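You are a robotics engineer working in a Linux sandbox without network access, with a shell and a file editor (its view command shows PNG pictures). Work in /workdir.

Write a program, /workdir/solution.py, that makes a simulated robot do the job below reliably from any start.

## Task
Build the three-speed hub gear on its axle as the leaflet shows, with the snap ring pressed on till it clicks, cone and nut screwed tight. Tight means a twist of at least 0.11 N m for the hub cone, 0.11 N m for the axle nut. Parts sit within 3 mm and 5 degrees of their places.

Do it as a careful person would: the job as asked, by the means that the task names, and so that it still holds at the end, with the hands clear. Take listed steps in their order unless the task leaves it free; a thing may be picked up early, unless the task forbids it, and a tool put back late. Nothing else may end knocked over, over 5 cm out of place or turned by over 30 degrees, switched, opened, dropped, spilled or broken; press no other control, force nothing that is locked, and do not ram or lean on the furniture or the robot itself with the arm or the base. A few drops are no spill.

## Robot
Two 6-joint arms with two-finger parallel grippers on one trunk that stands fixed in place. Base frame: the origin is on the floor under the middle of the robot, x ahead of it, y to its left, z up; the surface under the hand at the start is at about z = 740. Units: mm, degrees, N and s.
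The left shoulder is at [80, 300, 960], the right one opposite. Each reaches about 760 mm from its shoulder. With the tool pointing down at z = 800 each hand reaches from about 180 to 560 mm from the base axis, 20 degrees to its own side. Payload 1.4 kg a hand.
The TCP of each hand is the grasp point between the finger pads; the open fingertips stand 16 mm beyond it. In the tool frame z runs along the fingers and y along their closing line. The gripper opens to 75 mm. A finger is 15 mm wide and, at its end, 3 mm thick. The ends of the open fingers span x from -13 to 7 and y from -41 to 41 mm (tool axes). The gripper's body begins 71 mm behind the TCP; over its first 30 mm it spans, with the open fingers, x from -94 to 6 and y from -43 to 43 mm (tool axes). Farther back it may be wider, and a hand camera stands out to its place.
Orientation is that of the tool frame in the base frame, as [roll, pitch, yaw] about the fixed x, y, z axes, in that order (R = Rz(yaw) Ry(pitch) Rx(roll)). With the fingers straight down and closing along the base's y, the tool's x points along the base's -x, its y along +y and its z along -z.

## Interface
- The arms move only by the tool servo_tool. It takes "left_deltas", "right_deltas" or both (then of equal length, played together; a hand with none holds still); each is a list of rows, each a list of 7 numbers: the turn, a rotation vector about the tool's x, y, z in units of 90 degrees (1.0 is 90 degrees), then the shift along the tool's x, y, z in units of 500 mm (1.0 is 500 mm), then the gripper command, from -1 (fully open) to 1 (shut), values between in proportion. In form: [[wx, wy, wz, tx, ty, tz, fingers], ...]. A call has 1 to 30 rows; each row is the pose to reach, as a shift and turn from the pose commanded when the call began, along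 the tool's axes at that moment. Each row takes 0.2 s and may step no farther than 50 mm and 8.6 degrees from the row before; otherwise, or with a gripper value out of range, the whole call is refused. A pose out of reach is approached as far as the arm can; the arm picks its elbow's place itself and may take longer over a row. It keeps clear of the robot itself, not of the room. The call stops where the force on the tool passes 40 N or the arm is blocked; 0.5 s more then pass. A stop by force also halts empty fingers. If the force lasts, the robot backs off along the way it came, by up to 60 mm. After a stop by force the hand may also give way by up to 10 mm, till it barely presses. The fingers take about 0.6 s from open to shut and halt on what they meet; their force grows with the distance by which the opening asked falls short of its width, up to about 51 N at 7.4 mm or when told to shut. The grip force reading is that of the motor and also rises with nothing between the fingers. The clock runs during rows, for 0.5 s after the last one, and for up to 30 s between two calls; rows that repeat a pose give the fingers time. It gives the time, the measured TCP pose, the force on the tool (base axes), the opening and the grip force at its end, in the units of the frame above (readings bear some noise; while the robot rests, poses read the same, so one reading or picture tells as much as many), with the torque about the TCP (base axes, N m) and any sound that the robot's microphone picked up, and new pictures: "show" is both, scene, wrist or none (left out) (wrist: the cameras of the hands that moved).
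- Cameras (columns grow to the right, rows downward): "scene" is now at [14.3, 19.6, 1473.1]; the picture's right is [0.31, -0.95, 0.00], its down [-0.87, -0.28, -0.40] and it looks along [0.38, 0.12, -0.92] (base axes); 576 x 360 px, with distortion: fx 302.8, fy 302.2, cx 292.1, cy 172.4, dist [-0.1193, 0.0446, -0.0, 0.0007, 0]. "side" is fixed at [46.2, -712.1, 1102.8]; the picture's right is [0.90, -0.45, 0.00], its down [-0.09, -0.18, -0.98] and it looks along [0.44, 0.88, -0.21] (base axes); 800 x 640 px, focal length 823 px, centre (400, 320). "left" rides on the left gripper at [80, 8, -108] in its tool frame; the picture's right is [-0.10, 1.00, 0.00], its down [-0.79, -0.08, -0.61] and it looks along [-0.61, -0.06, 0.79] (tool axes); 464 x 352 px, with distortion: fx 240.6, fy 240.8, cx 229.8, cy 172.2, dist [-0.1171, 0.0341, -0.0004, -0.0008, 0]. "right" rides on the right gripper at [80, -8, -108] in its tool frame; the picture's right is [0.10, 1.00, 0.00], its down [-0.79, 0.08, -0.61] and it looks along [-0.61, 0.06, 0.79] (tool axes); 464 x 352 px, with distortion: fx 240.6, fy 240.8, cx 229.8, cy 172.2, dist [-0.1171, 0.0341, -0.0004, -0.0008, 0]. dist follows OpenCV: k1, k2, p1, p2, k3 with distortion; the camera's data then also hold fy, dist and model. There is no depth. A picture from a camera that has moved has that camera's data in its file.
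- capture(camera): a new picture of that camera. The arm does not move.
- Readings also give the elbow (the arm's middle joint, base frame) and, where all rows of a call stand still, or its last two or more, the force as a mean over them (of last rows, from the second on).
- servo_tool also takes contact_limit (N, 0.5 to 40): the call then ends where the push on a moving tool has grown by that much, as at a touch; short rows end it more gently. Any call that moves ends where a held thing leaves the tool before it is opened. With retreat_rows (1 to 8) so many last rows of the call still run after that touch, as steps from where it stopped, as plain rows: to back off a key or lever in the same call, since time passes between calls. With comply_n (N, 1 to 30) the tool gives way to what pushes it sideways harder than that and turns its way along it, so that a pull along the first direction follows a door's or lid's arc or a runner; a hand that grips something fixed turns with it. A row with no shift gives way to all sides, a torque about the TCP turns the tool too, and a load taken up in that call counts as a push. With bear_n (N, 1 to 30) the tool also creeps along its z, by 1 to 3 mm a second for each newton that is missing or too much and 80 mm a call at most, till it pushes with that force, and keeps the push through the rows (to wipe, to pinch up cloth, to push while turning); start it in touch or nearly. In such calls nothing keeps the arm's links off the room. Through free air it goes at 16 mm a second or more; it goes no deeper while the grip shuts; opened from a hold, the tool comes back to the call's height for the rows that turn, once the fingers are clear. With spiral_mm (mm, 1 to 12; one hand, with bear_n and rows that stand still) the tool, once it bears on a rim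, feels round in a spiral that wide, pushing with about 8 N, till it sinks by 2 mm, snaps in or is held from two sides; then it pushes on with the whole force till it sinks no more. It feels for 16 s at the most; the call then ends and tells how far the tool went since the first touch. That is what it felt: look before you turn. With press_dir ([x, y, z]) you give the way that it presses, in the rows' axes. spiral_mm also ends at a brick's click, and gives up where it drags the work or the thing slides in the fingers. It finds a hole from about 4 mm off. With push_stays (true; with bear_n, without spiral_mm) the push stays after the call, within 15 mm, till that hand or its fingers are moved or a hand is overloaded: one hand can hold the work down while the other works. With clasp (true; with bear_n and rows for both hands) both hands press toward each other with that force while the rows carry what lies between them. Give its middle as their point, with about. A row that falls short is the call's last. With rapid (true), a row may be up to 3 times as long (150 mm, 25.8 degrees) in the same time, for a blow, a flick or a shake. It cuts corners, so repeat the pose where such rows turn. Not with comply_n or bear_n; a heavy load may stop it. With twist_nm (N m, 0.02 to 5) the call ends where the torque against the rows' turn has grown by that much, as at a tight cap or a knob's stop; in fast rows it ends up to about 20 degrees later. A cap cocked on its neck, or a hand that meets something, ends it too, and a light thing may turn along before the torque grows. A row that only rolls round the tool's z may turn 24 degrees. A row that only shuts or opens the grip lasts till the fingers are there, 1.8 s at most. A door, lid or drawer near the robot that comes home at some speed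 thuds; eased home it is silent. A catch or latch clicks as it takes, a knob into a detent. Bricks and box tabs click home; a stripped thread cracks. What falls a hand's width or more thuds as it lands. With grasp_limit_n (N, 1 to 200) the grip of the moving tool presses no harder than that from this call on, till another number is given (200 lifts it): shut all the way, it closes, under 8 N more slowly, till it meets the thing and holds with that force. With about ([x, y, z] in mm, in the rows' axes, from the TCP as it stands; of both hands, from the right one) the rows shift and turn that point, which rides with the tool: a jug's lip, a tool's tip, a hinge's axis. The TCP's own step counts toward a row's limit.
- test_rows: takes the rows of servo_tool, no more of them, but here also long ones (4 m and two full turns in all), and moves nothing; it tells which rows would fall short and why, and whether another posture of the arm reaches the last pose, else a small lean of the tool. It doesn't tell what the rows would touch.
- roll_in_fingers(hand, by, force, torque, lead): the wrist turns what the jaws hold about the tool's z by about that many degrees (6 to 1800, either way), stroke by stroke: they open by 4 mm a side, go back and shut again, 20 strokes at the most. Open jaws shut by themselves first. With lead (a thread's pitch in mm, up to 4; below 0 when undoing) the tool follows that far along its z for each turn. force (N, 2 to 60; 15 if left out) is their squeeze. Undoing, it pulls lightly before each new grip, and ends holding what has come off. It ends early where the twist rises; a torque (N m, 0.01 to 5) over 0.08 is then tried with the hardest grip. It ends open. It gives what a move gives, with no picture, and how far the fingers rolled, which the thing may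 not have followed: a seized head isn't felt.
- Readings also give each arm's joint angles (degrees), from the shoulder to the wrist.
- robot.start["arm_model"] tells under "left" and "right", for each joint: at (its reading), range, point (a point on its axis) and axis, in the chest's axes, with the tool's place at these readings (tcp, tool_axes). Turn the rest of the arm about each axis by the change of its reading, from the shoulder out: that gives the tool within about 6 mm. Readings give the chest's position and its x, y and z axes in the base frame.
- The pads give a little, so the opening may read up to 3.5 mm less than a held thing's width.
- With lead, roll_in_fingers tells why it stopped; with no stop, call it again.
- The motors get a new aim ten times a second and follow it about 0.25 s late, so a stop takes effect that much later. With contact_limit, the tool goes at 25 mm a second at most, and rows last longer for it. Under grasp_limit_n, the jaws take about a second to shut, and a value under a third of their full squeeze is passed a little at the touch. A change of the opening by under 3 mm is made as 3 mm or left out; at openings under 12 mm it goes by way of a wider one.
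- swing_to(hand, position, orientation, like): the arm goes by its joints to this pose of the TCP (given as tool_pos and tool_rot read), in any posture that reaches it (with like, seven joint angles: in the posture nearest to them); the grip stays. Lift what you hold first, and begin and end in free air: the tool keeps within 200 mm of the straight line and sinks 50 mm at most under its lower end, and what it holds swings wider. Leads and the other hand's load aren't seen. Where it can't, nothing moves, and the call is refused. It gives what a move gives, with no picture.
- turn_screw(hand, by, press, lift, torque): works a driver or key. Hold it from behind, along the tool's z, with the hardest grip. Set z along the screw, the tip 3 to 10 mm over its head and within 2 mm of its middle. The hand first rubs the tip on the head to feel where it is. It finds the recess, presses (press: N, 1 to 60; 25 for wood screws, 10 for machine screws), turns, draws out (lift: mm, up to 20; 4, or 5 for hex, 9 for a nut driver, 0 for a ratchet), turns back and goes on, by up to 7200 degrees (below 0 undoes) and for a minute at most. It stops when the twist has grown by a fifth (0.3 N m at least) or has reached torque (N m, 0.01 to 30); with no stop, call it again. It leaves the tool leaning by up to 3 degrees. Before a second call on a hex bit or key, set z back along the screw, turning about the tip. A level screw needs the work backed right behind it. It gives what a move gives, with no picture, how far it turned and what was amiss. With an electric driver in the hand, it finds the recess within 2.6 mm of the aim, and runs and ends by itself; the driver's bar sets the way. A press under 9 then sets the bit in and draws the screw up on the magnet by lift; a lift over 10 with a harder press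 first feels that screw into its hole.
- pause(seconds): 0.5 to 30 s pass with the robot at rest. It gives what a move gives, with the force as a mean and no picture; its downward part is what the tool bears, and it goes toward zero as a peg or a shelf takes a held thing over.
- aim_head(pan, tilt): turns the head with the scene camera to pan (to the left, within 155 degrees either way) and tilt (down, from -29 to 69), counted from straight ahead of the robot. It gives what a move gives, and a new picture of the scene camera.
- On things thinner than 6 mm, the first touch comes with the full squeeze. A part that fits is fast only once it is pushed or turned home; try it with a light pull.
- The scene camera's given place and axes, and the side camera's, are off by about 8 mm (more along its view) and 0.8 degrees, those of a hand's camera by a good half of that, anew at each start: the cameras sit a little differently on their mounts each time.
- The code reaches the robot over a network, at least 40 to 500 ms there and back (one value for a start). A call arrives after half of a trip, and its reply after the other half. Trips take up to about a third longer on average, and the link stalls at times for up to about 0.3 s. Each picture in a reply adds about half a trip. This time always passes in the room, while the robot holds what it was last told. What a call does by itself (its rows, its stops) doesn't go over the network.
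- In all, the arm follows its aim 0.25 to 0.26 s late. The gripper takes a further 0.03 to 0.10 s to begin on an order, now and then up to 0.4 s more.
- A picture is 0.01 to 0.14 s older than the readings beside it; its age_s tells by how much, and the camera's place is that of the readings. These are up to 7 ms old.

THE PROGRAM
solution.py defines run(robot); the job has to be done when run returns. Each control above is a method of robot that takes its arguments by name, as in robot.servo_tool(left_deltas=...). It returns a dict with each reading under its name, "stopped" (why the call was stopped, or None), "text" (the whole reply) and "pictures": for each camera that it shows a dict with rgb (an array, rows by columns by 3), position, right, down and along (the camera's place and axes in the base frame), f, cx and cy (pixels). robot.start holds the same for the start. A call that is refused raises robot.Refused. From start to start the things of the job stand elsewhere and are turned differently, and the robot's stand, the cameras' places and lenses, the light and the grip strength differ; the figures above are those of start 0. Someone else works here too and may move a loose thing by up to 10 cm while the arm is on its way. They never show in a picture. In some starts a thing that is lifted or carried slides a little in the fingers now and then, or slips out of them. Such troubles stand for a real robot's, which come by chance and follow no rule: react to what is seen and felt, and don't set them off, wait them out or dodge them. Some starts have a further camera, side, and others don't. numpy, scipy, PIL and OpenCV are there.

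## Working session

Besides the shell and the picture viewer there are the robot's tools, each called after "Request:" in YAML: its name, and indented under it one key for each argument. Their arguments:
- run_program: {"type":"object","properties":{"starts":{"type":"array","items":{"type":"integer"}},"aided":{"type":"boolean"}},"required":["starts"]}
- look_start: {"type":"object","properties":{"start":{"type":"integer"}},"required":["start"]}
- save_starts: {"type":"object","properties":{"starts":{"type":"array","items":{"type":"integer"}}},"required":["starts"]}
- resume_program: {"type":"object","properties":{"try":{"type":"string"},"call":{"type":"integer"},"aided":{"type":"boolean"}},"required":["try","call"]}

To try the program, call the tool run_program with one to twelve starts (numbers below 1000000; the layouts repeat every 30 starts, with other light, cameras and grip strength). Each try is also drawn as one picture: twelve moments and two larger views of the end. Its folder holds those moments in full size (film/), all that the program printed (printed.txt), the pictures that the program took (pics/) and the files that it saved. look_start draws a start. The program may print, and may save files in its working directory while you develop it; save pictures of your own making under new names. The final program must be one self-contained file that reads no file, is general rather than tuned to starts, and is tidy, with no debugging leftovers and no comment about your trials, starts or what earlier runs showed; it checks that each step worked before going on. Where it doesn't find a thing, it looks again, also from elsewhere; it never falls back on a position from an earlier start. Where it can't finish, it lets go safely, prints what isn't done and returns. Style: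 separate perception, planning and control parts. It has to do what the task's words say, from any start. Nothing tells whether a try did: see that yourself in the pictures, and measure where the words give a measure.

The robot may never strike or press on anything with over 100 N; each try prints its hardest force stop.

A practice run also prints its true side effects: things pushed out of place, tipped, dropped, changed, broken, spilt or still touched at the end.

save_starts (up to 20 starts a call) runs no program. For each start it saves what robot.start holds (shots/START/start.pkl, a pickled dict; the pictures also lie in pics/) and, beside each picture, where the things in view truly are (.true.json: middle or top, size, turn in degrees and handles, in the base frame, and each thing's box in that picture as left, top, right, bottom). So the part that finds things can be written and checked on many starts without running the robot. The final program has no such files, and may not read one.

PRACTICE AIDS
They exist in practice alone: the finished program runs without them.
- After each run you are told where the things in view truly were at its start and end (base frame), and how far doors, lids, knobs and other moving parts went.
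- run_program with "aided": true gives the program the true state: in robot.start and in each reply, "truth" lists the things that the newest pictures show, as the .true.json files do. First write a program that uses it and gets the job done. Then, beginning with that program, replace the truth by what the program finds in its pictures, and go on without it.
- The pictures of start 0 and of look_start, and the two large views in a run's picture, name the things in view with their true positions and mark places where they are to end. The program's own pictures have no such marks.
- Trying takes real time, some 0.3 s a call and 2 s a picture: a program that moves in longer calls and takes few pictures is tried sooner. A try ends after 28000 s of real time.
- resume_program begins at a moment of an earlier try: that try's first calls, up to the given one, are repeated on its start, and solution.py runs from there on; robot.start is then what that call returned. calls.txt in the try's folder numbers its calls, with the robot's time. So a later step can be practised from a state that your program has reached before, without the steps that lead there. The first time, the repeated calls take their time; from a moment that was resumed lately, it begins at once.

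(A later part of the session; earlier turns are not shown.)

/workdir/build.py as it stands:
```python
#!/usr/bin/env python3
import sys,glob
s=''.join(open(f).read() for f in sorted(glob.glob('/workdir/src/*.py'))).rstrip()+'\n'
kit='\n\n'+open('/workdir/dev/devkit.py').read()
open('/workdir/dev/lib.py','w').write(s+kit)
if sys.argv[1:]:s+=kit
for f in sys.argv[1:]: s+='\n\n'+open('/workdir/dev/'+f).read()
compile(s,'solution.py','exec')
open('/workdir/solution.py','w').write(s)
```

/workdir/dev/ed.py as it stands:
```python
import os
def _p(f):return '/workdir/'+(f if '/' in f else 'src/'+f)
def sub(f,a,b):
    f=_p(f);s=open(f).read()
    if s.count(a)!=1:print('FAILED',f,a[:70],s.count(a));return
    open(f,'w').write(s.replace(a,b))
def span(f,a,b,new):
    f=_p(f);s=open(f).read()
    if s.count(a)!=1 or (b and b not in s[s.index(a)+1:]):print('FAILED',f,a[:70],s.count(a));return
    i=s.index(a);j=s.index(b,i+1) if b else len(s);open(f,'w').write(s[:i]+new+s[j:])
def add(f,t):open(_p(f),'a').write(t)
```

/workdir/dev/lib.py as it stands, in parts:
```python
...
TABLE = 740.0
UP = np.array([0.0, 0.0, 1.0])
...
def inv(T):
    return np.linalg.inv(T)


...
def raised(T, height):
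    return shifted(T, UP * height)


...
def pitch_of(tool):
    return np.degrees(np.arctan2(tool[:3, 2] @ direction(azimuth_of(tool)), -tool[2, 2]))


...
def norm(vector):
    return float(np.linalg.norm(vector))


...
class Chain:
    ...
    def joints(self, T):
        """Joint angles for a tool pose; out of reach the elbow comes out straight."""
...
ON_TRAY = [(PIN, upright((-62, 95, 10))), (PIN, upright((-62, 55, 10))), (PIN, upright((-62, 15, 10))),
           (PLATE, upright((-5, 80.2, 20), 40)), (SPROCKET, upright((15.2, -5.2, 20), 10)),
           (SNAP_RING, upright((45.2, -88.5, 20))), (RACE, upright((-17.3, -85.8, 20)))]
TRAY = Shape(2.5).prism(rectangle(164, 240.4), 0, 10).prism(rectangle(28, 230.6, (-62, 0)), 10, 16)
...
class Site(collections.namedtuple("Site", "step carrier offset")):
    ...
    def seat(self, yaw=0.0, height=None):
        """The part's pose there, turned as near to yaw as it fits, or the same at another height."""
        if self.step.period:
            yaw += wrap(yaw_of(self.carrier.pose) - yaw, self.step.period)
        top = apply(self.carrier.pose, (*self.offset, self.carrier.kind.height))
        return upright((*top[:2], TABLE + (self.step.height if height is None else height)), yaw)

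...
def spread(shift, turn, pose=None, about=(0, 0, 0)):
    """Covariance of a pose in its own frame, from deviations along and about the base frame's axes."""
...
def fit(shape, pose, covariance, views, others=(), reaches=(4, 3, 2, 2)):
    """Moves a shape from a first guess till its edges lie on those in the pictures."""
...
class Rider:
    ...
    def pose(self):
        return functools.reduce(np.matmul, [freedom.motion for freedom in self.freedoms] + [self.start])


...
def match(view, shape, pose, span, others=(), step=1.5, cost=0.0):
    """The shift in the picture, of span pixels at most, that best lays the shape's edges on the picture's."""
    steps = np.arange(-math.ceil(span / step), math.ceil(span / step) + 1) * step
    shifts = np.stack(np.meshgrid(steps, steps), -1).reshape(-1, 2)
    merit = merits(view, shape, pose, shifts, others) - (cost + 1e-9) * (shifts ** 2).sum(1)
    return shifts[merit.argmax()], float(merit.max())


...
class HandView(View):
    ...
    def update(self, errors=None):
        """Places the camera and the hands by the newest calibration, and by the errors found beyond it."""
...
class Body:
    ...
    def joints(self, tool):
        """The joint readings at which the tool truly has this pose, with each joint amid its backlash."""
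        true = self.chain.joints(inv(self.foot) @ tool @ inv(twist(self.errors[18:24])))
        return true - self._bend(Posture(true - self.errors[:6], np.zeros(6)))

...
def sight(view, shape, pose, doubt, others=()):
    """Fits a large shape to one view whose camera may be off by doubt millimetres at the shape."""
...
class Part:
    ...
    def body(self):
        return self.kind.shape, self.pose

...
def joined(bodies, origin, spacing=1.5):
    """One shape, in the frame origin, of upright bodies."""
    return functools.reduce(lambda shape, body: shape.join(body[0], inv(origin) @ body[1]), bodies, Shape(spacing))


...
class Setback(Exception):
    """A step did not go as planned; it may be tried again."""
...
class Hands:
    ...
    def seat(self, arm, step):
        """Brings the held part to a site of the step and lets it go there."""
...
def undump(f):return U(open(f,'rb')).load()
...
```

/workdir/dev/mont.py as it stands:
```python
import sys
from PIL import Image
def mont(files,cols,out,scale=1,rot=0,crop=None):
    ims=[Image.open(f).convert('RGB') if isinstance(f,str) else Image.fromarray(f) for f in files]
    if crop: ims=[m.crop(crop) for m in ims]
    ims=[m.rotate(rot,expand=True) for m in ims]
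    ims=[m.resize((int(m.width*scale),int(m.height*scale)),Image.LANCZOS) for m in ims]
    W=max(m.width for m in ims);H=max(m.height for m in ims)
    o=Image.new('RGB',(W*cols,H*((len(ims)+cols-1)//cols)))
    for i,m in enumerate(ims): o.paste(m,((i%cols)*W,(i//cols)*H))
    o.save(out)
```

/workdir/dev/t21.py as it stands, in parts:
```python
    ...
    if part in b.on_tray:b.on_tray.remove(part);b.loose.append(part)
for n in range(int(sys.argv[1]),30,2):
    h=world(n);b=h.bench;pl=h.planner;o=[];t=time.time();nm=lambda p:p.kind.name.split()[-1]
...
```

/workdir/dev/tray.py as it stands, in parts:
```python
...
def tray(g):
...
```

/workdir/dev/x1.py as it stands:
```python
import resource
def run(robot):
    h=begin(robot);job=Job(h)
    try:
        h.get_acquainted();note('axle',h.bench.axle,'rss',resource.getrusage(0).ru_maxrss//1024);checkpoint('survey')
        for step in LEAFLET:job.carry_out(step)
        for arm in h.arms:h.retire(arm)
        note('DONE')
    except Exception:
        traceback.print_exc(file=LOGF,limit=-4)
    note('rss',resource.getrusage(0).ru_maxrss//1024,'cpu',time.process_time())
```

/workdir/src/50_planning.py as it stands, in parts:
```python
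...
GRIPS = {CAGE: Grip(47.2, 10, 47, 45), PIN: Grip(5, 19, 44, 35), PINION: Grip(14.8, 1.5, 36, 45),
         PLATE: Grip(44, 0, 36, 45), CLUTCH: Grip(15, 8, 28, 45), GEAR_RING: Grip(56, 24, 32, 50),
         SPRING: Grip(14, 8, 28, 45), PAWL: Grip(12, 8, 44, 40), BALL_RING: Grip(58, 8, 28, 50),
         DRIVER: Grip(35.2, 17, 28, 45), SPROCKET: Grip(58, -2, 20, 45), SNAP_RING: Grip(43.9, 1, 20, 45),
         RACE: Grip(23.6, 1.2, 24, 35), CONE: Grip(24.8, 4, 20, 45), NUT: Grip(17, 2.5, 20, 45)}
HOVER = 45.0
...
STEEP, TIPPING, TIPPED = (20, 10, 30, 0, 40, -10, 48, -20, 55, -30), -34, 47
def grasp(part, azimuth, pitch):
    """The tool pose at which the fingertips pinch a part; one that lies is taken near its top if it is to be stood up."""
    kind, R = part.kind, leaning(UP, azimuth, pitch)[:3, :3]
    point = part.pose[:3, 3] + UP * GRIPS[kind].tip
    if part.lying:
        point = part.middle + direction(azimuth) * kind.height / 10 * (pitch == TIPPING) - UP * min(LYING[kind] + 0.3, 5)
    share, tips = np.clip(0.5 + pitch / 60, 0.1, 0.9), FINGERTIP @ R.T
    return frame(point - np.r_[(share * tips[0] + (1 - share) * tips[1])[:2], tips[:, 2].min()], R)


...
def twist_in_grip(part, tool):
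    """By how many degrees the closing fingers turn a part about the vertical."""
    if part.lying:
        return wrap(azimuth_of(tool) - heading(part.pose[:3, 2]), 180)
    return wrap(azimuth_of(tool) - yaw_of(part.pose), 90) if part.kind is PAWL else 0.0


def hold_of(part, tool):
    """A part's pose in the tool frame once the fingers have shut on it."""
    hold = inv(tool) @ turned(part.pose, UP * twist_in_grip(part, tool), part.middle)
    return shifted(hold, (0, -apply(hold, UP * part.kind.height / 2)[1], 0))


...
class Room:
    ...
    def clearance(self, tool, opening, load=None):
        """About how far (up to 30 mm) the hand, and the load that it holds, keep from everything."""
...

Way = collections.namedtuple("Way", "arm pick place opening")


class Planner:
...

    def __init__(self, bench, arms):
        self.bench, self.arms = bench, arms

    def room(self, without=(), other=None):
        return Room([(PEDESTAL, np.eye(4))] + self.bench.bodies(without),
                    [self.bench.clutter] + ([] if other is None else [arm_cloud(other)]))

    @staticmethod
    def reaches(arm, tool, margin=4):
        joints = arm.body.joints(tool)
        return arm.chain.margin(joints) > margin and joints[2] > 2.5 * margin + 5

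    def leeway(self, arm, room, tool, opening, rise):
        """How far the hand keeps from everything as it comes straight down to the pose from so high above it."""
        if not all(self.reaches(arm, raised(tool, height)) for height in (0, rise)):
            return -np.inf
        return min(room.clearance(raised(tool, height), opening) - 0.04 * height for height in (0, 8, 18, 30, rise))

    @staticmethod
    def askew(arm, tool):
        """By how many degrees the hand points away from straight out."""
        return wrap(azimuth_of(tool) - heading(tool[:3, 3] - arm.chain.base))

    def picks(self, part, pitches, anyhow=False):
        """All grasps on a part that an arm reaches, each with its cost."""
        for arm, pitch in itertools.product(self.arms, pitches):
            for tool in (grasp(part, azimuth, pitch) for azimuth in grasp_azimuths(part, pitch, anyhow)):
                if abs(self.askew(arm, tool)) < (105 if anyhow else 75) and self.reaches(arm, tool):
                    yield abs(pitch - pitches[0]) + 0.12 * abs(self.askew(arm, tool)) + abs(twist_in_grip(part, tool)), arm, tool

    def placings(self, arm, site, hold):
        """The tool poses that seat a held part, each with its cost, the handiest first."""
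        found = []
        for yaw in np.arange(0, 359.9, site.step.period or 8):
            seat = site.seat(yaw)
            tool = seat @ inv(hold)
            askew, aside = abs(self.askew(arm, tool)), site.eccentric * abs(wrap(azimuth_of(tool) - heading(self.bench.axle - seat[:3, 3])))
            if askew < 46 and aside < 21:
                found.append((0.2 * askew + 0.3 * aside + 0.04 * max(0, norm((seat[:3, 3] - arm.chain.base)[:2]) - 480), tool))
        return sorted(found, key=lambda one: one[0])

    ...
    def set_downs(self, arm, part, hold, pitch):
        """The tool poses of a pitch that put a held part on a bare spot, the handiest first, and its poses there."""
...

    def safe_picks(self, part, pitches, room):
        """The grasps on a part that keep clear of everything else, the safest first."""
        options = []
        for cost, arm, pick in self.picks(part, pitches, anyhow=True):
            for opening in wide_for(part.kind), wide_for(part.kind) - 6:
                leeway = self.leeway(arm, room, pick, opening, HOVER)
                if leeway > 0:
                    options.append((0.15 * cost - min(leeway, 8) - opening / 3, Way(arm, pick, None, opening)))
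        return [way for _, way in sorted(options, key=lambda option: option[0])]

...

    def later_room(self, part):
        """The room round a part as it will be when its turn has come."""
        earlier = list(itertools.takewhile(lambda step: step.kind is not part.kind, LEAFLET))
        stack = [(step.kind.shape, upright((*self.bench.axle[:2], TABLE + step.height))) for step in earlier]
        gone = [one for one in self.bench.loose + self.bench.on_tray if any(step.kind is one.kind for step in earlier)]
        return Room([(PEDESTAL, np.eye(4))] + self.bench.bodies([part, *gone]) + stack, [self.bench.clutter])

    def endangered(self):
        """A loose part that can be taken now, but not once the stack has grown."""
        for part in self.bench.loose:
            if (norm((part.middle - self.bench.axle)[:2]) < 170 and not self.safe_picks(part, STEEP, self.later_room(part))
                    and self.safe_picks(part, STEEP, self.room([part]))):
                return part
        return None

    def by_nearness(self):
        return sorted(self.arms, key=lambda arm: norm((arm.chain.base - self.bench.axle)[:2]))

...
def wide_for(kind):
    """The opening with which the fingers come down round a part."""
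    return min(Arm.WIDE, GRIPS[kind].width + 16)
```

```bash
cd /workdir; sed -n 417,440p runs/056_start5/log.txt | cut -c1-200; awk '$1>=1070 && $1<=1103 {printf "%s %s L%s n%s aim", $1,$2,$3,$4; for(i=5;i<=10;i++)printf " %.1f",$i; printf " trim"; for(i=11;i<=16;i++)printf " %.1f",$i; printf " got"; for(i=23;i<=28;i++)printf " %.1f",$i; print ""}' runs/056_start5/moves.txt; sed -n 1070,1090p runs/056_start5/calls.txt | cut -c1-150
```

```text
[134 c1072] gauge sprocket 0.33 [  0.6   0.1 113.8] tilt [1.9 0. ] yaw 46.4 | [0.68 0.54 0.33] 0.81 [ 0.6  0.5 19.5] [ 0.6  0.4 91.3 45.5]
   c1072 SETBACK the parts at the axle do not look as they should
checkpoint setback1072 call 1072 t 987
checkpoint recovered1073 call 1073 t 990
[135 c1083] gauge sprocket 0.53 [ -1.1  -1.7 158.9] tilt [-5.1 -3.6] yaw 45.9 | [0.69 0.67 0.53] 0.85 [ 2.8 -0.2 14.3] [ 0.9  0.6 91.3 36.6]
   c1083 hold [ 2.8 -0.2 14.3] [ 2.8  0.  15.6]
checkpoint over16 call 1083 t 997
[136 c1087] gauge sprocket 0.66 [ -9.2  -4.9 119. ] tilt [-2.9 -1.1] yaw 36.6 | [0.68 0.64 0.66] 0.79 [ 1.5 -0.  14.1] [ 1.2  0.6 91.6 44. ]
   c1088 lined [-12.9   1.5  -4.9]
   c1089 lined [-14.2   1.6  -5. ]
   c1090 lined [-15.5   1.2  -7.6]
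   c1091 lined [-15.    1.2  -8.4]
   c1092 lined [-12.9   0.8 -13.5]
   c1093 lined [-12.1   1.2 -13.9]
   c1094 ENTER sprocket 119.5 [-13.1   1.3 -12.8] [-1.3, 0.9, 20.8]
[137 c1097] gauge sprocket 0.5 [ -5.9  -3.8 110.2] tilt [-14.8 -10. ] yaw 44.2 | [0.64 0.61 0.5 ] 0.75 [ 0.5 -0.3 14.7] [ 0.9  1.  91.4 44. ]
[138 c1101] gauge sprocket 0.49 [ -5.9  -3.6 110.4] tilt [-15.6 -11. ] yaw 44.7 | [0.65 0.62 0.49] 0.75 [ 0.3 -0.1 14.6] [ 0.9  1.  91.4 43.5]
  SHORT 1102 right hand out of reach, approached as far as the arm can row 2 (row 2: joint 4 at its end (1 is at the shoulder); short by 21.0 mm and 6.0 degrees)
  TEXT 1102 right hand out of reach, approached as far as the arm can: row 2 (row 2: joint 4 at its end (1 is at the shoulder); short by 21.0 mm and 6.0 degrees)
   c1102 SETBACK the right arm stopped: out of reach
checkpoint setback1102 call 1102 t 1048
   c1102 aside -8.3 [ 0.1  0.  -1. ]
   c1108 down 3.0 [0.4 0.5 6.9]
checkpoint recovered1111 call 1111 t 1071
1073 -1 L1 n7 aim 31.7 55.5 22.8 81.8 -2.5 -6.9 trim 0.0 0.0 0.0 0.0 0.0 0.0 got 31.5 55.0 24.1 81.1 -2.6 -7.2
1075 -1 L1 n6 aim 31.5 43.7 42.0 75.0 -2.0 -7.4 trim 0.0 0.0 0.0 0.0 0.0 0.0 got 31.4 43.5 42.4 74.8 -2.1 -7.3
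1077 1 L0 n8 aim -25.7 16.2 93.2 53.8 34.7 66.4 trim 0.0 0.0 0.0 0.0 0.0 0.0 got -25.7 16.1 93.1 53.8 34.6 66.6
1080 -1 L1 n5 aim 32.0 57.2 20.5 82.8 -1.9 -6.9 trim 0.0 0.0 0.0 0.0 0.0 0.0 got 32.1 57.0 21.1 82.5 -1.8 -7.1
1084 -1 L1 n7 aim 32.1 71.7 0.1 95.1 0.5 1.9 trim 0.0 0.0 0.0 0.0 0.0 0.0 got 32.1 69.1 6.0 92.8 0.6 1.6
1088 -1 L1 n5 aim 32.0 72.6 0.1 98.5 -1.2 -5.5 trim 0.0 0.0 0.0 0.0 0.0 0.0 got 31.9 70.0 4.9 93.8 -1.5 -5.6
1089 -1 L1 n5 aim 32.0 73.6 -1.8 100.4 -1.0 -5.5 trim 0.0 1.1 -1.9 1.9 0.1 0.0 got 32.0 71.0 3.0 95.1 -1.2 -5.6
1090 -1 L1 n5 aim 32.0 74.3 -2.9 101.7 -1.0 -5.5 trim 0.0 1.7 -3.1 3.3 0.2 0.1 got 32.0 70.0 5.2 93.9 -1.0 -5.7
1091 -1 L1 n5 aim 32.0 75.3 -3.9 102.5 -1.0 -5.4 trim 0.0 2.7 -4.0 4.0 0.1 0.1 got 32.1 69.6 6.4 93.1 -1.0 -5.5
1092 -1 L1 n5 aim 32.0 76.5 -3.9 102.5 -1.1 -5.4 trim 0.0 3.9 -4.0 4.0 0.1 0.1 got 32.0 69.7 7.6 91.7 -1.1 -5.4
1093 -1 L1 n5 aim 32.0 76.6 -3.9 102.5 -1.1 -5.4 trim 0.0 4.0 -4.0 4.0 0.0 0.1 got 31.9 72.2 2.6 94.4 -1.3 -5.4
1094 -1 L1 n6 aim 32.0 77.2 -3.9 101.9 -1.1 -5.4 trim 0.0 4.0 -4.0 4.0 0.1 0.1 got 31.9 73.6 0.0 95.8 -1.2 -5.5
1098 -1 L1 n6 aim 32.1 76.3 -3.9 102.7 -1.1 -5.4 trim 0.0 4.0 -4.0 4.0 0.1 0.1 got 32.2 70.0 6.6 92.3 -1.2 -5.4
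1070 1495.6 s pause
1071 1495.7 s capture
1072 1495.8 s capture
1073 1498.9 s servo_tool
1074 1499.8 s swing_to
1075 1501.5 s servo_tool
1076 1502.9 s swing_to
1077 1505.1 s servo_tool
1078 1506.1 s pause
1079 1506.2 s capture
1080 1507.8 s servo_tool
1081 1508.9 s pause
1082 1509.0 s capture
1083 1509.2 s capture
1084 1512.3 s servo_tool
1085 1513.4 s pause
1086 1513.4 s capture
1087 1513.6 s capture
1088 1516.5 s servo_tool
1089 1518.1 s servo_tool
1090 1519.8 s servo_tool
```

```bash
cd /workdir; grep -h "rss\|checkpoint survey" runs/056_start*/log.txt; grep -h "checkpoint built" runs/056_start5/log.txt | awk '{printf "%s:%s/%s ",$2,$4,$6}'; echo; grep -c capture runs/056_start5/calls.txt; wc -l runs/056_start5/calls.txt; cat src/30_shapes.py src/32_models.py
```

```text
   c82 axle [439.1  77.7 740. ] rss 351
checkpoint survey call 82 t 88
   c700 rss 355 cpu 104.7
   c82 axle [416.3 -65.6 740. ] rss 349
checkpoint survey call 82 t 86
   c1110 rss 361 cpu 146.7
   c82 axle [505.4 -17.5 740. ] rss 351
checkpoint survey call 82 t 85
   c1312 rss 351 cpu 124.2
   c82 axle [508.9  37.4 740. ] rss 344
checkpoint survey call 82 t 91
   c2198 rss 344 cpu 211.8
built1:143/126 built2:197/156 built3:267/204 built4:334/252 built5:386/287 built6:448/336 built7:512/404 built8:592/486 built9:659/551 built10:719/616 built11:768/659 built12:825/711 built13:911/848 built14:964/890 built15:1019/944 
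339
1312 runs/056_start5/calls.txt
# ---------------------------------------------------------------------------
# Models of the things, in their own frames (z up, origin under the middle)
# ---------------------------------------------------------------------------

class Shape:
    """Upright cylinders and convex solids, with sample points on the edges that a camera can see."""

    def __init__(self, spacing=1.5):
        self.spacing = spacing
        self.points = np.zeros((0, 3))
        self.tangents = np.zeros((0, 3))
        self.cylinders = []
        self.solids = []

    def _samples(self, length, least):
        return max(least, round(length / self.spacing))

    def _edge(self, points, tangents):
        self.points = np.r_[self.points, points]
        self.tangents = np.r_[self.tangents, tangents]
        return self

    def line(self, start, end):
        span = np.subtract(end, start)
        n = self._samples(norm(span), 1)
        return self._edge(start + np.outer((np.arange(n) + 0.5) / n, span), np.tile(span / norm(span), (n, 1)))

    def circle(self, radius, z, centre=(0, 0)):
        x, y = ngon(1, self._samples(2 * np.pi * radius, 10)).T
        return self._edge(np.c_[x, y, 0 * x] * radius + (*centre, z), np.c_[-y, x, 0 * x])

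    def outline(self, corners, z):
        for start, end in zip(corners, np.roll(corners, -1, 0)):
            self.line(np.r_[start, z], np.r_[end, z])
        return self

    def cylinder(self, radius, low, high, centre=(0, 0), rims=(True, True), flanks=True):
        self.cylinders.append((*centre, radius, low, high, self._samples(high - low, 2) if flanks else 0))
        for z, seen in zip((low, high), rims):
            if seen:
                self.circle(radius, z, centre)
        return self

    def solid(self, corners):
        """A convex body that hides things but has no edges of its own."""
        corners = np.asarray(corners, float)
        self.solids.append((np.unique(ConvexHull(corners).equations.round(4), axis=0), corners))
        return self

    def prism(self, corners, low, high):
        self.solid([(*corner, z) for corner in corners for z in (low, high)])
        for corner in corners:
            self.line(np.r_[corner, low], np.r_[corner, high])
        return self.outline(corners, low).outline(corners, high)

    def join(self, other, pose):
        """Adds another shape that stands upright at the pose."""
        for x, y, radius, low, high, n in other.cylinders:
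            self.cylinder(radius, low + pose[2, 3], high + pose[2, 3], apply(pose, (x, y, 0))[:2], (False, False), n > 0)
        for _, corners in other.solids:
            self.solid(apply(pose, corners))
        some = slice(None, None, max(1, round(self.spacing / other.spacing)))
        return self._edge(apply(pose, other.points[some]), other.tangents[some] @ pose[:3, :3].T)

    def edges(self, eye):
        """Points and tangents of all edges, with the cylinders' flanks as seen from eye."""
        points, tangents = [self.points], [self.tangents]
        for x, y, radius, low, high, n in self.cylinders:
            toward = math.atan2(eye[1] - y, eye[0] - x)
            spread = math.acos(min(1, radius / max(1e-6, math.hypot(eye[0] - x, eye[1] - y))))
            for angle in (toward + spread, toward - spread):
                foot = (x + radius * math.cos(angle), y + radius * math.sin(angle), low)
                points.append(foot + np.outer((np.arange(n) + 0.5) / max(n, 1), UP * (high - low)))
                tangents.append(np.tile(UP, (n, 1)))
        return np.concatenate(points), np.concatenate(tangents)

    def hides(self, points, eye, grow):
        """Which of the points the shape, grown by so much, hides from eye."""
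        rays, hidden = eye - points, np.zeros(len(points), bool)
        with np.errstate(all="ignore"):
            a = (rays[:, :2] ** 2).sum(1)
            for x, y, radius, low, high, _ in self.cylinders:
                offsets = points[:, :2] - (x, y)
                b = (offsets * rays[:, :2]).sum(1)
                root = np.sqrt(b * b - a * ((offsets ** 2).sum(1) - (radius + grow) ** 2))
                under, over = (low - grow - points[:, 2]) / rays[:, 2], (high + grow - points[:, 2]) / rays[:, 2]
                enter = np.maximum(np.maximum((-b - root) / a, np.minimum(under, over)), 0)
                hidden |= enter < np.minimum(np.minimum((-b + root) / a, np.maximum(under, over)), 1)
            for planes, _ in self.solids:
                slopes = rays @ planes[:, :3].T
                cuts = (grow - planes[:, 3] - points @ planes[:, :3].T) / slopes
                hidden |= np.where(slopes < 0, cuts, 0).max(1, initial=0) < np.where(slopes >= 0, cuts, 1).min(1, initial=1)
        return hidden

    def hulls(self):
        """The corners of each convex body."""
        rounds = [np.array([(*corner, z) for corner in ngon(radius, 24, 0, (x, y)) for z in (low, high)])
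                  for x, y, radius, low, high, _ in self.cylinders]
        return rounds + [corners for _, corners in self.solids]

    def cloud(self):
        """Points all over the surface."""
        points = []
        for corners in self.hulls:
            step = np.clip(np.ptp(corners, axis=0).max() / 20, 2.5, 14)
            for a, b, c in corners[ConvexHull(corners).simplices]:
                n = math.ceil(max(norm(b - a), norm(c - a), norm(c - b)) / step)
                i, j = np.triu_indices(n + 1)
                points.append(a + np.outer(i / n, b - a) + np.outer(1 - j / n, c - a))
        points = np.concatenate(points)
        step = np.clip(np.ptp(points, axis=0).max() / 50, 2, 12)
        return points[np.unique((points / step).round(), axis=0, return_index=True)[1]]


class Outline(Shape):
    """A shape of which only the edges against the background count."""

    def edges(self, eye):
        points, tangents = super().edges(eye)
        rim = ~self.hides(2 * points - eye, eye, -0.1)
        return points[rim], tangents[rim]


def mirrored(points, opening):
    """Points of one finger (y counted from its pad), placed on both fingers."""
    return [(np.array(points, float) + (0, opening / 2, 0)) * (1, side, 1) for side in (1, -1)]


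def finger_outline(opening):
    """The edges of the fingers that the hand's own camera sees."""
    shape = Shape(2)
    for chain in ([(4.87, 0, 16.45), (4.87, 3.34, 16.45), (5.57, 7.77, -11.25), (5.51, 23.16, -48)],
                  [(5.58, 3.36, -50), (4.87, 0, 16.45), (-5.98, 0, 14.33), (-20.68, 0.5, 0),
                   (-40.42, 1.86, -22), (-56.06, 2.78, -40)]):
        for points in mirrored(chain, opening):
            for start, end in zip(points, points[1:]):
                shape.line(start, end)
    return shape


def box(x, y, z):
    return list(itertools.product(x, y, z))


@functools.lru_cache(maxsize=None)
def hand_shape(opening, with_camera=True):
    """The gripper's bodies in the tool frame."""
    sections = [[(front, inner, z), (front, outer, z), (back, rear, z), (back, inner, z)] for z, front, back, inner, outer, rear in
                ((16.9, 5.24, -5.37, 0, 3.34, 2.72), (-11.25, 5.53, -30.8, 1.3, 7.77, 8.38), (-48, 5.54, -66.1, 3.3, 23.2, 22.4))]
    shape = Outline(2)
    for corners in (sections[0] + sections[1], sections[1] + sections[2], box((-92, 6), (3, 24), (-70, -48))):
        for finger in mirrored(corners, opening):
            shape.solid(finger)
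    for tip, middle, root in zip(*(mirrored(section, opening) for section in sections)):
        for start, end in (*zip(tip, np.roll(tip, 1, 0)), *zip(tip, middle), *zip(middle, (middle + root) / 2)):
            shape.line(start, end)
    shape.solid(box((-94, 6), (-45, 45), (-130, -56)))
    if with_camera:
        shape.solid(apply(frame((80, 0, -108), rot((0, -37.7, 0))), box((-22, 22), (-30, 30), (-27, 1))))
        shape.solid(box((-25, 90), (-25, 25), (-140, -115))).solid(box((-78, 35), (-35, 35), (-205, -130)))
    return shape


FINGERTIP = np.array([(5.24, 0, 16.9), (-5.37, 0, 16.9)])
PEDESTAL = Shape().solid(box((-160, 162), (-418, 418), (845, 895)))
FIXTURE = (Shape(2.5).prism(rectangle(64, 96), 0, 7.25).prism(rectangle(39.5, 39.5), 7.25, 28.2)
           .cylinder(12.76, 28.2, 40.8).cylinder(8.6, 40.8, 59).cylinder(8.57, 59, 69.6, rims=(False, True))
           .cylinder(4.67, 69.6, 145, rims=(False, False)).circle(3.66, 146.7))
FIXTURE_PLATE = Shape().solid(box((-32, 32), (-48, 48), (0, 7.25)))
FIXTURE_FITTINGS = Shape().solid(box((-18, 18), (-18, 18), (7, 28))).cylinder(12, 28, 70).cylinder(4.7, 70, 147)
for bolt in rectangle(40.1, 74.3):
    FIXTURE.circle(4.9, 11.45, bolt)
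    FIXTURE_FITTINGS.cylinder(4.9, 7.25, 11.45, bolt)
```

```bash
cd /workdir/dev; cat > /tmp/e.py <<'E'
from ed import *
f='50_planning.py'
sub(f,"""    point = part.pose[:3, 3] + UP * GRIPS[kind].tip
""","""    point = part.pose[:3, 3] + UP * max(GRIPS[kind].tip, 0.8 if part.pose[2, 3] < TABLE + 15 else -9)
""")
sub(f,'''Way = collections.namedtuple("Way", "arm pick place opening")
''','''Way = collections.namedtuple("Way", "arm pick place opening anyhow", defaults=(False,))
''')
span(f,'''    def leeway(self''','''    @staticmethod
    def askew''','''    def leeway(self, arm, room, tool, opening, rise):
        """How far the hand keeps from everything as it comes straight down to the pose from so high above it."""
        least = 30 if all(self.reaches(arm, raised(tool, height)) for height in (0, rise)) else -30
        for height in 0, 8, 18, 30, rise:
            if least > -2:
                least = min(least, room.clearance(raised(tool, height), opening) - 0.04 * height)
        return least

    @staticmethod
    def strain(arm, tool):
        """A cost for poses at which the arm is nearly stretched."""
        return 0.5 * max(0, 45 - arm.body.joints(tool)[2])

''')
sub(f,"""                    yield abs(pitch - pitches[0]) + 0.12 * abs(self.askew(arm, tool)) + abs(twist_in_grip(part, tool)), arm, tool
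""","""                    yield (abs(pitch - pitches[0]) + 0.12 * abs(self.askew(arm, tool)) + abs(twist_in_grip(part, tool))
                           + 0.3 * self.strain(arm, tool)), arm, tool
""")
sub(f,"""                found.append((0.2 * askew + 0.3 * aside + 0.04 * max(0, norm((seat[:3, 3] - arm.chain.base)[:2]) - 480), tool))
""","""                found.append((0.2 * askew + 0.3 * aside + self.strain(arm, raised(tool, 20)), tool))
""")
span(f,'''    def safe_picks(self''','''    def later_room''','''    def safe_picks(self, part, pitches, room, arms=None):
        """The grasps on a part that keep clear of everything else; those with little room to spare come last."""
        tight = []
        for _, arm, pick in sorted(self.picks(part, pitches, anyhow=True), key=lambda option: option[0]):
            for opening in (wide_for(part.kind), wide_for(part.kind) - 6) * (arm in (arms or self.arms)):
                leeway = self.leeway(arm, room, pick, opening, HOVER)
                if leeway > 5:
                    yield Way(arm, pick, None, opening, True)
                    break
                if leeway > 0:
                    tight.append((leeway + opening / 4, Way(arm, pick, None, opening, True)))
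        yield from (way for _, way in sorted(tight, key=lambda option: -option[0]))

    def detour(self, part, site=None):
        """A way to a bare spot, if possible one from which the part can go on to the site or be stood up."""
        def ready(moved):
            if moved.lying:
                return any(abs(twist_in_grip(moved, way.pick)) < 1 for way in self.safe_picks(moved, [TIPPING], room))
            if site is None:
                return any(itertools.islice(self.safe_picks(moved, STEEP[:1], self.later_room(part)), 1))
            return self.way(moved, site, [part])

        room, fallback = self.room([part]), None
        for pitches in ([TIPPING], STEEP)[not part.lying:]:
            ways = [way for arm in self.arms for way in itertools.islice(self.safe_picks(part, pitches, room, [arm]), 1)]
            for way in sorted(ways, key=lambda way: -min(6, self.leeway(way.arm, room, way.pick, way.opening, HOVER)) + abs(pitch_of(way.pick) - pitches[0]) / 20):
                pitch = pitch_of(way.pick) if pitches is STEEP else TIPPED
                for place, moved in itertools.islice(self.set_downs(way.arm, part, hold_of(part, way.pick), pitch), 50):
                    if ready(moved):
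                        return way._replace(place=place)
                    fallback = fallback or way._replace(place=place)
        if fallback is None:
            raise Setback(f"there is no way to take the {part.kind.name}")
        return fallback

''')
span(f,'''    def endangered(self''','''    def by_nearness''','''    def endangered(self):
        """A loose part that can be taken now, but hardly once the stack has grown."""
        def leeway(part, room):
            way = next(self.safe_picks(part, STEEP, room), None)
            return -9 if way is None else self.leeway(way.arm, room, way.pick, way.opening, HOVER)

        near = (part for part in self.bench.loose if norm((part.middle - self.bench.axle)[:2]) < 170)
        return next((part for part in near if leeway(part, self.later_room(part)) < min(4, leeway(part, self.room([part])) - 2)), None)

''')
E
PYTHONPATH=. python /tmp/e.py; cd ..; ./build.py x1.py; cd dev; sed -i 's/for n in range(int(sys.argv\[1\]),30,2):/for n in map(int,sys.argv[1:]):/; s/        if part:o.append(.e:.+nm(part));move(b,part,pl.detour(part))/        if not part:break\n        o.append("e:"+nm(part));move(b,part,pl.detour(part))/' t21.py; timeout 500 python -m cProfile -s cumtime t21.py 3 2>&1 | head -40 | cut -c1-150
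```

```text
3 [408. -70.] [] [] 9
         11053090 function calls (11037970 primitive calls) in 9.862 seconds

   Ordered by: cumulative time

   ncalls  tottime  percall  cumtime  percall filename:lineno(function)
    390/1    0.003    0.000    9.871    9.871 {built-in method builtins.exec}
        1    0.001    0.001    9.871    9.871 t21.py:1(<module>)
   104/97    0.000    0.000    9.377    0.097 {built-in method builtins.next}
       32    0.002    0.000    8.253    0.258 t21.py:16(<genexpr>)
       16    0.013    0.001    8.250    0.516 lib.py:1652(way)
     2231    0.409    0.000    6.311    0.003 lib.py:1625(placings)
    25890    0.165    0.000    3.885    0.000 lib.py:950(joints)
    20731    0.019    0.000    3.101    0.000 lib.py:1607(strain)
     3567    0.023    0.000    2.188    0.001 lib.py:1617(picks)
    25890    0.042    0.000    1.953    0.000 lib.py:934(_bend)
    25890    0.037    0.000    1.849    0.000 lib.py:931(_terms)
    25890    0.346    0.000    1.741    0.000 lib.py:203(gravity)
   142965    0.093    0.000    1.434    0.000 lib.py:53(inv)
    89495    0.183    0.000    1.403    0.000 lib.py:528(seat)
   142965    0.586    0.000    1.325    0.000 _linalg.py:557(inv)
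        1    0.000    0.000    1.123    1.123 lib.py:1721(endangered)
        1    0.000    0.000    1.123    1.123 lib.py:1728(<genexpr>)
   414818    0.350    0.000    1.100    0.000 lib.py:36(frame)
    25892    0.492    0.000    1.085    0.000 lib.py:165(frames)
   163058    0.168    0.000    1.051    0.000 lib.py:22(rot)
    89530    0.118    0.000    0.964    0.000 lib.py:81(upright)
       57    0.002    0.000    0.951    0.017 __init__.py:1(<module>)
        6    0.000    0.000    0.888    0.148 lib.py:1723(leeway)
       12    0.001    0.000    0.856    0.071 lib.py:1679(safe_picks)
   163058    0.852    0.000    0.852    0.000 {Rodrigues}
     5159    0.006    0.000    0.845    0.000 lib.py:1594(reaches)
   440734    0.579    0.000    0.799    0.000 _twodim_base_impl.py:176(eye)
     2637    0.009    0.000    0.797    0.000 {built-in method builtins.sorted}
    10780    0.007    0.000    0.702    0.000 lib.py:1620(<genexpr>)
    10408    0.106    0.000    0.694    0.000 lib.py:1504(grasp)
   383831    0.669    0.000    0.669    0.000 lib.py:90(heading)
   102487    0.155    0.000    0.609    0.000 lib.py:1612(askew)
    51780    0.042    0.000    0.524    0.000 lib.py:44(twist)
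    483/1    0.002    0.000    0.486    0.486 <frozen importlib._bootstrap>:1349(_find_and_load)
```

```bash
cd /workdir/dev; cp lib.py /tmp/lib_snapshot.py; (OMP_NUM_THREADS=1 OPENBLAS_NUM_THREADS=1 timeout 1500 python t21.py $(seq 0 29) > /tmp/o0 2>&1 &) ; sleep 3; grep -n "pinion pin" ../runs/056_start1/log.txt | grep locate | head -24 | cut -c1-160; cat dv.py | head -60; cat ../src/00_head.py
```

```text
51:[12 c168] locate pinion pin 0.47 [  49.2 -134.5    9.2] tilt [0.  0.1] yaw -1.2 [0.47]
53:[13 c172] locate pinion pin 0.41 [  44.5 -132.    12.2] tilt [0.  0.3] yaw -1.2 [0.41]
55:[14 c175] locate pinion pin 0.42 [  43.9 -131.8   13. ] tilt [0.2 0.5] yaw -1.5 [0.42]
74:[15 c268] locate pinion pin 0.7 [  54.7 -136.1   12.8] tilt [0.2 0.6] yaw -1.5 [0.7]
76:[16 c272] locate pinion pin 0.78 [  55.5 -134.6   12.8] tilt [0.2 0.7] yaw -1.5 [0.78]
78:[17 c275] locate pinion pin 0.62 [  56.3 -135.1   13.2] tilt [0.2 0.6] yaw -1.5 [0.62]
80:[18 c278] locate pinion pin 0.62 [  56.  -135.2   13.2] tilt [0.2 0.6] yaw -1.4 [0.62]
98:[23 c329] locate pinion pin 0.75 [  53.3 -180.7    9.7] tilt [ 0.1 -0.2] yaw -1.2 [0.75]
100:[24 c333] locate pinion pin 0.78 [  54.4 -181.3   10. ] tilt [ 0.1 -0.3] yaw -1.2 [0.78]
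102:[25 c336] locate pinion pin 0.77 [  53.5 -181.7   10.5] tilt [ 0.2 -0.4] yaw -1.2 [0.77]
124:[30 c396] locate pinion pin 0.81 [  51.3 -219.8    9.3] tilt [ 0.  -0.1] yaw -1.2 [0.81]
126:[31 c400] locate pinion pin 0.64 [  54.  -220.2    9.1] tilt [ 0.1 -0.2] yaw -1.2 [0.64]
128:[32 c403] locate pinion pin 0.85 [  52.  -220.7   11. ] tilt [ 0.1 -0.3] yaw -1.2 [0.85]
130:[33 c406] locate pinion pin 0.85 [  49.5 -221.1   11.4] tilt [ 0.1 -0.4] yaw -1.2 [0.85]
132:[34 c409] locate pinion pin 0.78 [  51.8 -221.2    9.7] tilt [ 0.1 -0.3] yaw -1.1 [0.78]
134:[35 c412] locate pinion pin 0.86 [  50.3 -220.6   10.9] tilt [ 0.1 -0.4] yaw -1.1 [0.86]
152:[36 c505] locate pinion pin 0.62 [  45.8 -222.2   13.4] tilt [ 0.1 -0.3] yaw -1.0 [0.62]
154:[37 c510] locate pinion pin 0.38 [  46.8 -221.8   11.5] tilt [ 0.1 -0.3] yaw -1.1 [0.38]
172:[38 c602] locate pinion pin 0.18 [ -59.1 -556.4    0.1] tilt [-0. -0.] yaw 0.0 [0.18]
190:[39 c694] locate pinion pin 0.47 [ -95.3 -555.7   -1.1] tilt [-0.1 -0.1] yaw -0.0 [0.47]
192:[40 c700] locate pinion pin 0.3 [ -95.  -555.8   -1.3] tilt [-0.1 -0.1] yaw -0.0 [0.3]
from lib import *
import pickle,glob,sys,json
from mont import mont
from scipy.spatial import cKDTree
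np.set_printoptions(precision=2,suppress=True,linewidth=200)
def campose(p):
    u,_,v=np.linalg.svd(np.array([p['right'],p['down'],p['along']],float).T);return frame(p['position'],u@v)
def toolpose(r,s): return frame(r[s+'_tool_pos'],Rotation.from_euler('xyz',r[s+'_tool_rot'],degrees=True).as_matrix())
def draw(view,items,scale=3,about=None,size=(300,300),flip=True,gamma=.75):
    m=cv2.resize((255*(view.rgb/255.)**gamma).astype(np.uint8),None,fx=scale,fy=scale,interpolation=cv2.INTER_CUBIC)
    C=[(255,0,0),(255,0,255),(0,0,255),(0,160,255)]
    for i,(s,T) in enumerate(items):
        uv=view.edges(s,T,[o for j,o in enumerate(items) if j!=i])[1]
        for u in uv:cv2.circle(m,tuple((((u+.5)*scale-.5)*16).astype(int)),10,C[i%4],-1,cv2.LINE_AA,4)
    if about is not None:m=cv2.getRectSubPix(m,size,tuple(np.clip(view.project(about)[0],0,[463,351])*scale))
    return m[::-1,::-1].copy() if flip else m
class Frozen:
    def __init__(s):s.c=[];s.i=None
    def __enter__(s):
        s.old=Shape._samples
        def f(sh,L,m):
            if s.i is None:s.c.append(s.old(sh,L,m));return s.c[-1]
            s.i+=1;return s.c[s.i-1]
        Shape._samples=f;return s
    def __exit__(s,*a):Shape._samples=s.old
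def dimfit(build,D,obs,cov,fixed=(),iters=5,reach=2,dsig=1.5,quiet=False):
    """obs: list of [views,pose]"""
    D=dict(D);keys=[k for k in D if k not in fixed];obs=[list(o) for o in obs];ns=lambda d:type('d',(),d)
    for it in range(iters):
        with Frozen() as F:
            sh=build(ns(D));alt=[]
            for k in keys:F.i=0;alt.append(build(ns({**D,k:D[k]+.02})))
        A=np.eye(len(keys))/dsig**2;b=np.zeros(len(keys));rs=[];sc=[]
        for o in obs:
            for v in o[0]:v.slack=.01
            f=fit(sh,o[1],cov,o[0],(),(reach+1,reach));T=o[1]=f.pose;sc.append(f.score);R=[]
            for v in o[0]:
                P,uv,n,w=v.edges(sh,T)
                if len(P)==0:continue
                off,g=v.seek(uv,n,reach);eye=(inv(T)@v.pose)[:3,3];allp=sh.edges(eye)[0]
                idx=cKDTree(allp).query(P)[1]
                K=np.array([((v.project(apply(T,a.edges(eye)[0][idx]))-uv)*n).sum(1)/.02 for a in alt]).T
                R.append(np.c_[-off,w*g/(1+(off/(reach/2.5))**2)**2,v.gradients(T,P,n),K])
            if not R:continue
            R=np.concatenate(R);r,w,J,K=R[:,0],R[:,1],R[:,2:8],R[:,8:]
            Hi=np.linalg.inv(J.T@(J*w[:,None])+np.linalg.inv(cov));B=K.T@(J*w[:,None])
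            A+=K.T@(K*w[:,None])-B@Hi@B.T;b+=K.T@(w*r)-B@Hi@(J.T@(w*r));rs.append(np.sqrt((w*r*r).sum()/(w.sum()+1e-9)))
        for k,x in zip(keys,-np.linalg.solve(A,b)):D[k]+=x
    if not quiet:print('rms',np.mean(rs).round(2),'score',np.mean(sc).round(2),'dict('+','.join(f'{k}={v:.2f}' for k,v in D.items())+')')
    return D,obs,build(ns(D))
def offline(f):
    st,L=pickle.load(open(f,'rb'));B={}
    for s in('left','right'):
        B[s]=Body(Chain(st['arm_model'][s],np.array(st['chest position'])),inv(toolpose(st,s))@campose(st['pictures'][s]));m=B[s].mount
        sc=B[s].find_mount([l[4] for l in L if l[1]==s and l[0]=='sweep'][:12:2],75);B[s].mscore=sc
    def mk():
        V=[]
        for tag,s,po,r,pic in L:
            o='left' if s=='right' else 'right'
            v=HandView(pic,Stance(B[s],Posture(*po),r[s+'_opening']),Stance(B[o],Posture(B[o].chain.joints(toolpose(r,o)),np.zeros(6)),r[o+'_opening']));v.tag=tag;V.append(v)
"""Builds the three-speed hub gear on its axle."""

import collections
import functools
import itertools
import math

import cv2
import numpy as np
from scipy.linalg import block_diag
from scipy.spatial import ConvexHull, cKDTree
from scipy.spatial.transform import Rotation
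```

```bash
cd /workdir/dev; cat > t23.py <<'E'
from dv import *
import re
for run in sys.argv[1:]:
    d=f'../runs/{run}';_,h=undump(d+'/cp_survey.pkl');b=h.bench
    for l in open(d+'/log.txt'):
        m=re.match(r'\[(\d+) c\d+\] locate (pinion pin|cage plate|sprocket|snap ring|ball race) [\d]',l)
        if not m:continue
        tag,kind,pose,views,others=undump(f'{d}/n{int(m[1]):03d}.pkl')
        homes=[(k,p) for k,p in ON_TRAY if (k is kind and norm((b.tray@p-pose)[:2,3])<18) or any(s is k.shape and norm((b.tray@p-T)[:3,3])<12 for s,T in others)]
        home=[p for k,p in homes if k is kind and norm((b.tray@p-pose)[:2,3])<18]
        if not home:continue
        home=home[0];shape=joined([(TRAY,np.eye(4))]+[(k.shape,p) for k,p in homes],np.eye(4))
        for v in views:v.attention=None;v.__dict__.pop('slopes',None)
        S=[sight(v.update(),shape,b.tray,8) for v in views];T=S[-1].pose
        for v,s in zip(views,S):v.pose=T@inv(s.pose)@v.pose;v.slack=.05 if v is views[-1] else .8;v.attention=np.float32(v.clear)
        at=T@home;oth=[(TRAY,T)]+[(k.shape,T@p) for k,p in homes if p is not home]
        f=fit(kind.shape,at,spread((1,1,.7),(.4,.4,8),at),views,oth,(3,2,2));f1=fit(kind.shape,at,spread((1,1,.7),(.4,.4,8),at),views[-1:],oth,(3,2,2))
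        print(run[-2:],m[1],kind.name[-5:],'tray',round(S[-1].score,2),int(S[-1].samples),'err',(at-b.tray@home)[:3,3].round(1),'fit-home',(f.pose-at)[:3,3].round(1),round(f.score,2),round(f1.score,2),'old-home',(pose-at)[:3,3].round(1))
E
OMP_NUM_THREADS=1 python t23.py 056_start1 056_start2 056_start6 | cut -c1-150 | head -90
```

```text
t1 12 n pin tray 0.72 901 err [-6.9  3.4 -2.2] fit-home [-0.   0.1  0.2] 0.65 0.87 old-home [-4.3  1.4  1.4]
t1 13 n pin tray 0.66 820 err [-5.5  4.5 -1.3] fit-home [0.  0.  0.2] 0.72 0.87 old-home [-10.3   2.8   3.6]
t1 14 n pin tray 0.42 740 err [-13.8  17.3   2.6] fit-home [ 0.2 -0.  -0. ] 0.65 0.45 old-home [-2.5 -9.8  0.4]
t1 15 n pin tray 0.68 913 err [-5.8  3.1 -1.4] fit-home [-0.   0.2 -0.1] 0.84 0.81 old-home [0.2 0.  4.2]
t1 16 n pin tray 0.37 935 err [-16.6  11.4   1. ] fit-home [ 0.1  0.1 -0. ] 0.78 0.66 old-home [11.8 -6.8  1.7]
t1 17 n pin tray 0.44 822 err [-11.6  12.    1.5] fit-home [0.1 0.2 0.1] 0.6 0.53 old-home [ 7.6 -7.8  1.6]
t1 18 n pin tray 0.6 852 err [-4.8  4.1 -1.4] fit-home [0.  0.1 0.1] 0.72 0.81 old-home [ 0.5 -0.1  4.6]
t1 23 n pin tray 0.71 652 err [-6.3 -1.5 -0.5] fit-home [-0.9 -0.8  0.7] 0.66 0.84 old-home [0.1 0.  0.2]
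t1 24 n pin tray 0.66 680 err [-4.8 -2.  -0.2] fit-home [-0.9 -0.7  0.9] 0.7 0.84 old-home [-0.2 -0.   0.2]
t1 25 n pin tray 0.49 669 err [-1.4  4.8 -1.8] fit-home [-0.3 -0.3  0.4] 0.49 0.41 old-home [-4.6 -7.3  2.3]
t1 30 n pin tray 0.66 910 err [-7.1 -0.6 -1.6] fit-home [-0.1 -0.  -0.2] 0.81 0.8 old-home [-0.2 -0.   0.9]
t1 31 n pin tray 0.62 963 err [-5.5 -1.3 -0. ] fit-home [-0.1 -0.  -0.1] 0.84 0.9 old-home [ 0.9  0.3 -0.8]
t1 32 n pin tray 0.6 906 err [-4.6 -0.9  0.2] fit-home [-0.1  0.  -0.1] 0.86 0.93 old-home [-2.  -0.5  0.8]
t1 33 n pin tray 0.56 910 err [-5.  -0.8 -0. ] fit-home [-0.1 -0.   0.1] 0.87 0.93 old-home [-4.1 -1.   1.4]
t1 34 n pin tray 0.6 906 err [-5.3 -1.6 -0.1] fit-home [-0.2 -0.  -0.1] 0.88 0.9 old-home [-1.5 -0.3 -0.2]
t1 35 n pin tray 0.6 908 err [-5.7 -0.6 -0.1] fit-home [-0.1  0.  -0.1] 0.89 0.94 old-home [-2.7 -0.7  1. ]
t1 36 n pin tray 0.66 930 err [-5.4 -1.2 -0.5] fit-home [-0.1 -0.  -0.4] 0.78 0.84 old-home [-7.4 -1.7  3.8]
t1 37 n pin tray 0.38 943 err [-1.6  0.2 -0. ] fit-home [-0.2 -0.1 -0.6] 0.8 0.75 old-home [-10.3  -2.7   1.6]
t2 10 n pin tray 0.66 674 err [2.9 0.9 0.6] fit-home [-0.5  0.  -0.7] 0.81 0.83 old-home [-0.1  0.2 -1.1]
t2 11 n pin tray 0.61 656 err [3.2 1.9 0.2] fit-home [-0.5 -0.2 -0.3] 0.77 0.75 old-home [-1.3 -0.6 -0.3]
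t2 12 n pin tray 0.63 648 err [ 2.9  1.4 -0.4] fit-home [-0.6 -0.2 -0.2] 0.78 0.83 old-home [-0.9 -0.3 -0.3]
t2 17 n pin tray 0.68 734 err [3.2 1.5 0.5] fit-home [0.1 0.2 0.1] 0.74 0.79 old-home [ 0.2  0.2 -0.1]
t2 18 n pin tray 0.61 700 err [3.8 0.8 0.1] fit-home [ 0.1  0.2 -0.1] 0.76 0.79 old-home [ 2.   1.3 -1.1]
t2 19 n pin tray 0.59 678 err [ 3.7  0.9 -0.7] fit-home [0.  0.1 0.2] 0.78 0.83 old-home [ 2.9  1.7 -0.1]
t2 64 n pin tray 0.65 923 err [ 3.6  1.7 -0. ] fit-home [-0.3 -0.1 -0.5] 0.83 0.88 old-home [-0.3 -0.1 -0.7]
t2 65 n pin tray 0.62 952 err [ 4.6  1.4 -0.2] fit-home [-0.2 -0.  -0.1] 0.83 0.86 old-home [ 1.3  0.4 -1.6]
t2 66 n pin tray 0.59 908 err [ 3.8  1.6 -0.9] fit-home [0.2 0.1 0.3] 0.83 0.86 old-home [ 3.3  0.9 -0.8]
t6 9 n pin tray 0.74 821 err [ 0.1 -2.1 -0.4] fit-home [-0.1  0.1 -0.1] 0.86 0.88 old-home [-0.2  0.5 -0.5]
t6 10 n pin tray 0.69 741 err [ 0.9 -1.2 -0.6] fit-home [-0.1  0.1  0.1] 0.89 0.95 old-home [-0.2  0.4  0.2]
t6 11 n pin tray 0.69 667 err [ 1.5 -1.  -0.6] fit-home [-0.1  0.2  0.2] 0.89 0.92 old-home [-0.2  0.4  0.4]
t6 16 n pin tray 0.73 834 err [-0.1 -1.  -1. ] fit-home [-0.   0.   0.1] 0.88 0.88 old-home [-0.1  0.3  0.3]
t6 17 n pin tray 0.66 854 err [ 0.5 -0.4 -0.9] fit-home [-0.   0.   0.2] 0.89 0.9 old-home [ 0.2 -0.1  0.2]
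t6 18 n pin tray 0.44 850 err [-4.1  6.9  0.8] fit-home [-1.2 -0.1  0.3] 0.84 0.83 old-home [ 4.3 -7.  -2. ]
t6 23 n pin tray 0.72 828 err [ 1.9  1.4 -0.7] fit-home [-0.1  0.  -0.2] 0.9 0.88 old-home [ 0.1  0.1 -0.3]
t6 24 n pin tray 0.64 853 err [ 0.8  0.2 -1.3] fit-home [-0.1 -0.  -0.3] 0.91 0.92 old-home [ 3.2 -3.8 -1.1]
t6 25 n pin tray 0.47 801 err [-4.8  5.3  0.3] fit-home [ 0.1 -0.1 -0.3] 0.9 0.88 old-home [ 7.  -8.5 -3.1]
t6 123 plate tray 0.74 847 err [-2.2 -0.5 -3. ] fit-home [ 0.6 -0.3 -0.4] 0.9 0.92 old-home [ 0.8 -0.4 -0.5]
t6 124 plate tray 0.46 839 err [-5.4  9.6  0.7] fit-home [-0.4 -1.   0.3] 0.73 0.56 old-home [ 5.2 -7.9 -3.9]
t6 125 plate tray 0.42 800 err [-5.5  9.1  1.2] fit-home [-0.3 -0.9  0.2] 0.68 0.55 old-home [ 4.7 -6.9 -3. ]
t6 190 ocket tray 0.73 632 err [ 0.7  2.9 -0. ] fit-home [ 0.4 -0.1 -0.2] 0.75 0.8 old-home [ 0.5 -0.1 -0.3]
t6 191 ocket tray 0.73 630 err [ 0.1  1.5 -0.5] fit-home [ 0.6 -0.2 -0.1] 0.78 0.83 old-home [ 0.6 -0.2 -0.2]
t6 192 ocket tray 0.7 568 err [ 0.1  1.2 -0.5] fit-home [ 0.6 -0.2 -0.1] 0.79 0.82 old-home [ 0.7 -0.2 -0.1]
t6 201  ring tray 0.79 336 err [-0.3  1.3 -0. ] fit-home [ 0.6  0.1 -0.5] 0.83 0.83 old-home [ 1.1  0.1 -1.1]
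t6 202  ring tray 0.73 380 err [ 0.8  0.9 -1.7] fit-home [ 0.6  0.1 -0.4] 0.84 0.85 old-home [ 0.2  0.  -0.1]
t6 203  ring tray 0.71 378 err [-0.1  0.7  0.1] fit-home [ 0.9 -0.1 -0.4] 0.82 0.77 old-home [ 1.2 -0.  -0.7]
t6 204  ring tray 0.71 372 err [-0.6  0.8  0.3] fit-home [ 1.2 -0.1 -0.6] 0.81 0.78 old-home [ 3.1 -0.  -1.9]
t6 210  race tray 0.67 549 err [1.7 1.5 0.4] fit-home [-0.1  0.6  0.8] 0.56 0.48 old-home [-0.7  0.5  1.4]
t6 211  race tray 0.62 592 err [0.5 0.7 0.1] fit-home [-0.1  0.6  0.5] 0.58 0.64 old-home [0.3 0.8 0.1]
t6 212  race tray 0.56 591 err [ 0.3 -0.1  0.7] fit-home [0.1 0.6 0.1] 0.63 0.77 old-home [ 1.9  1.2 -1.1]
```

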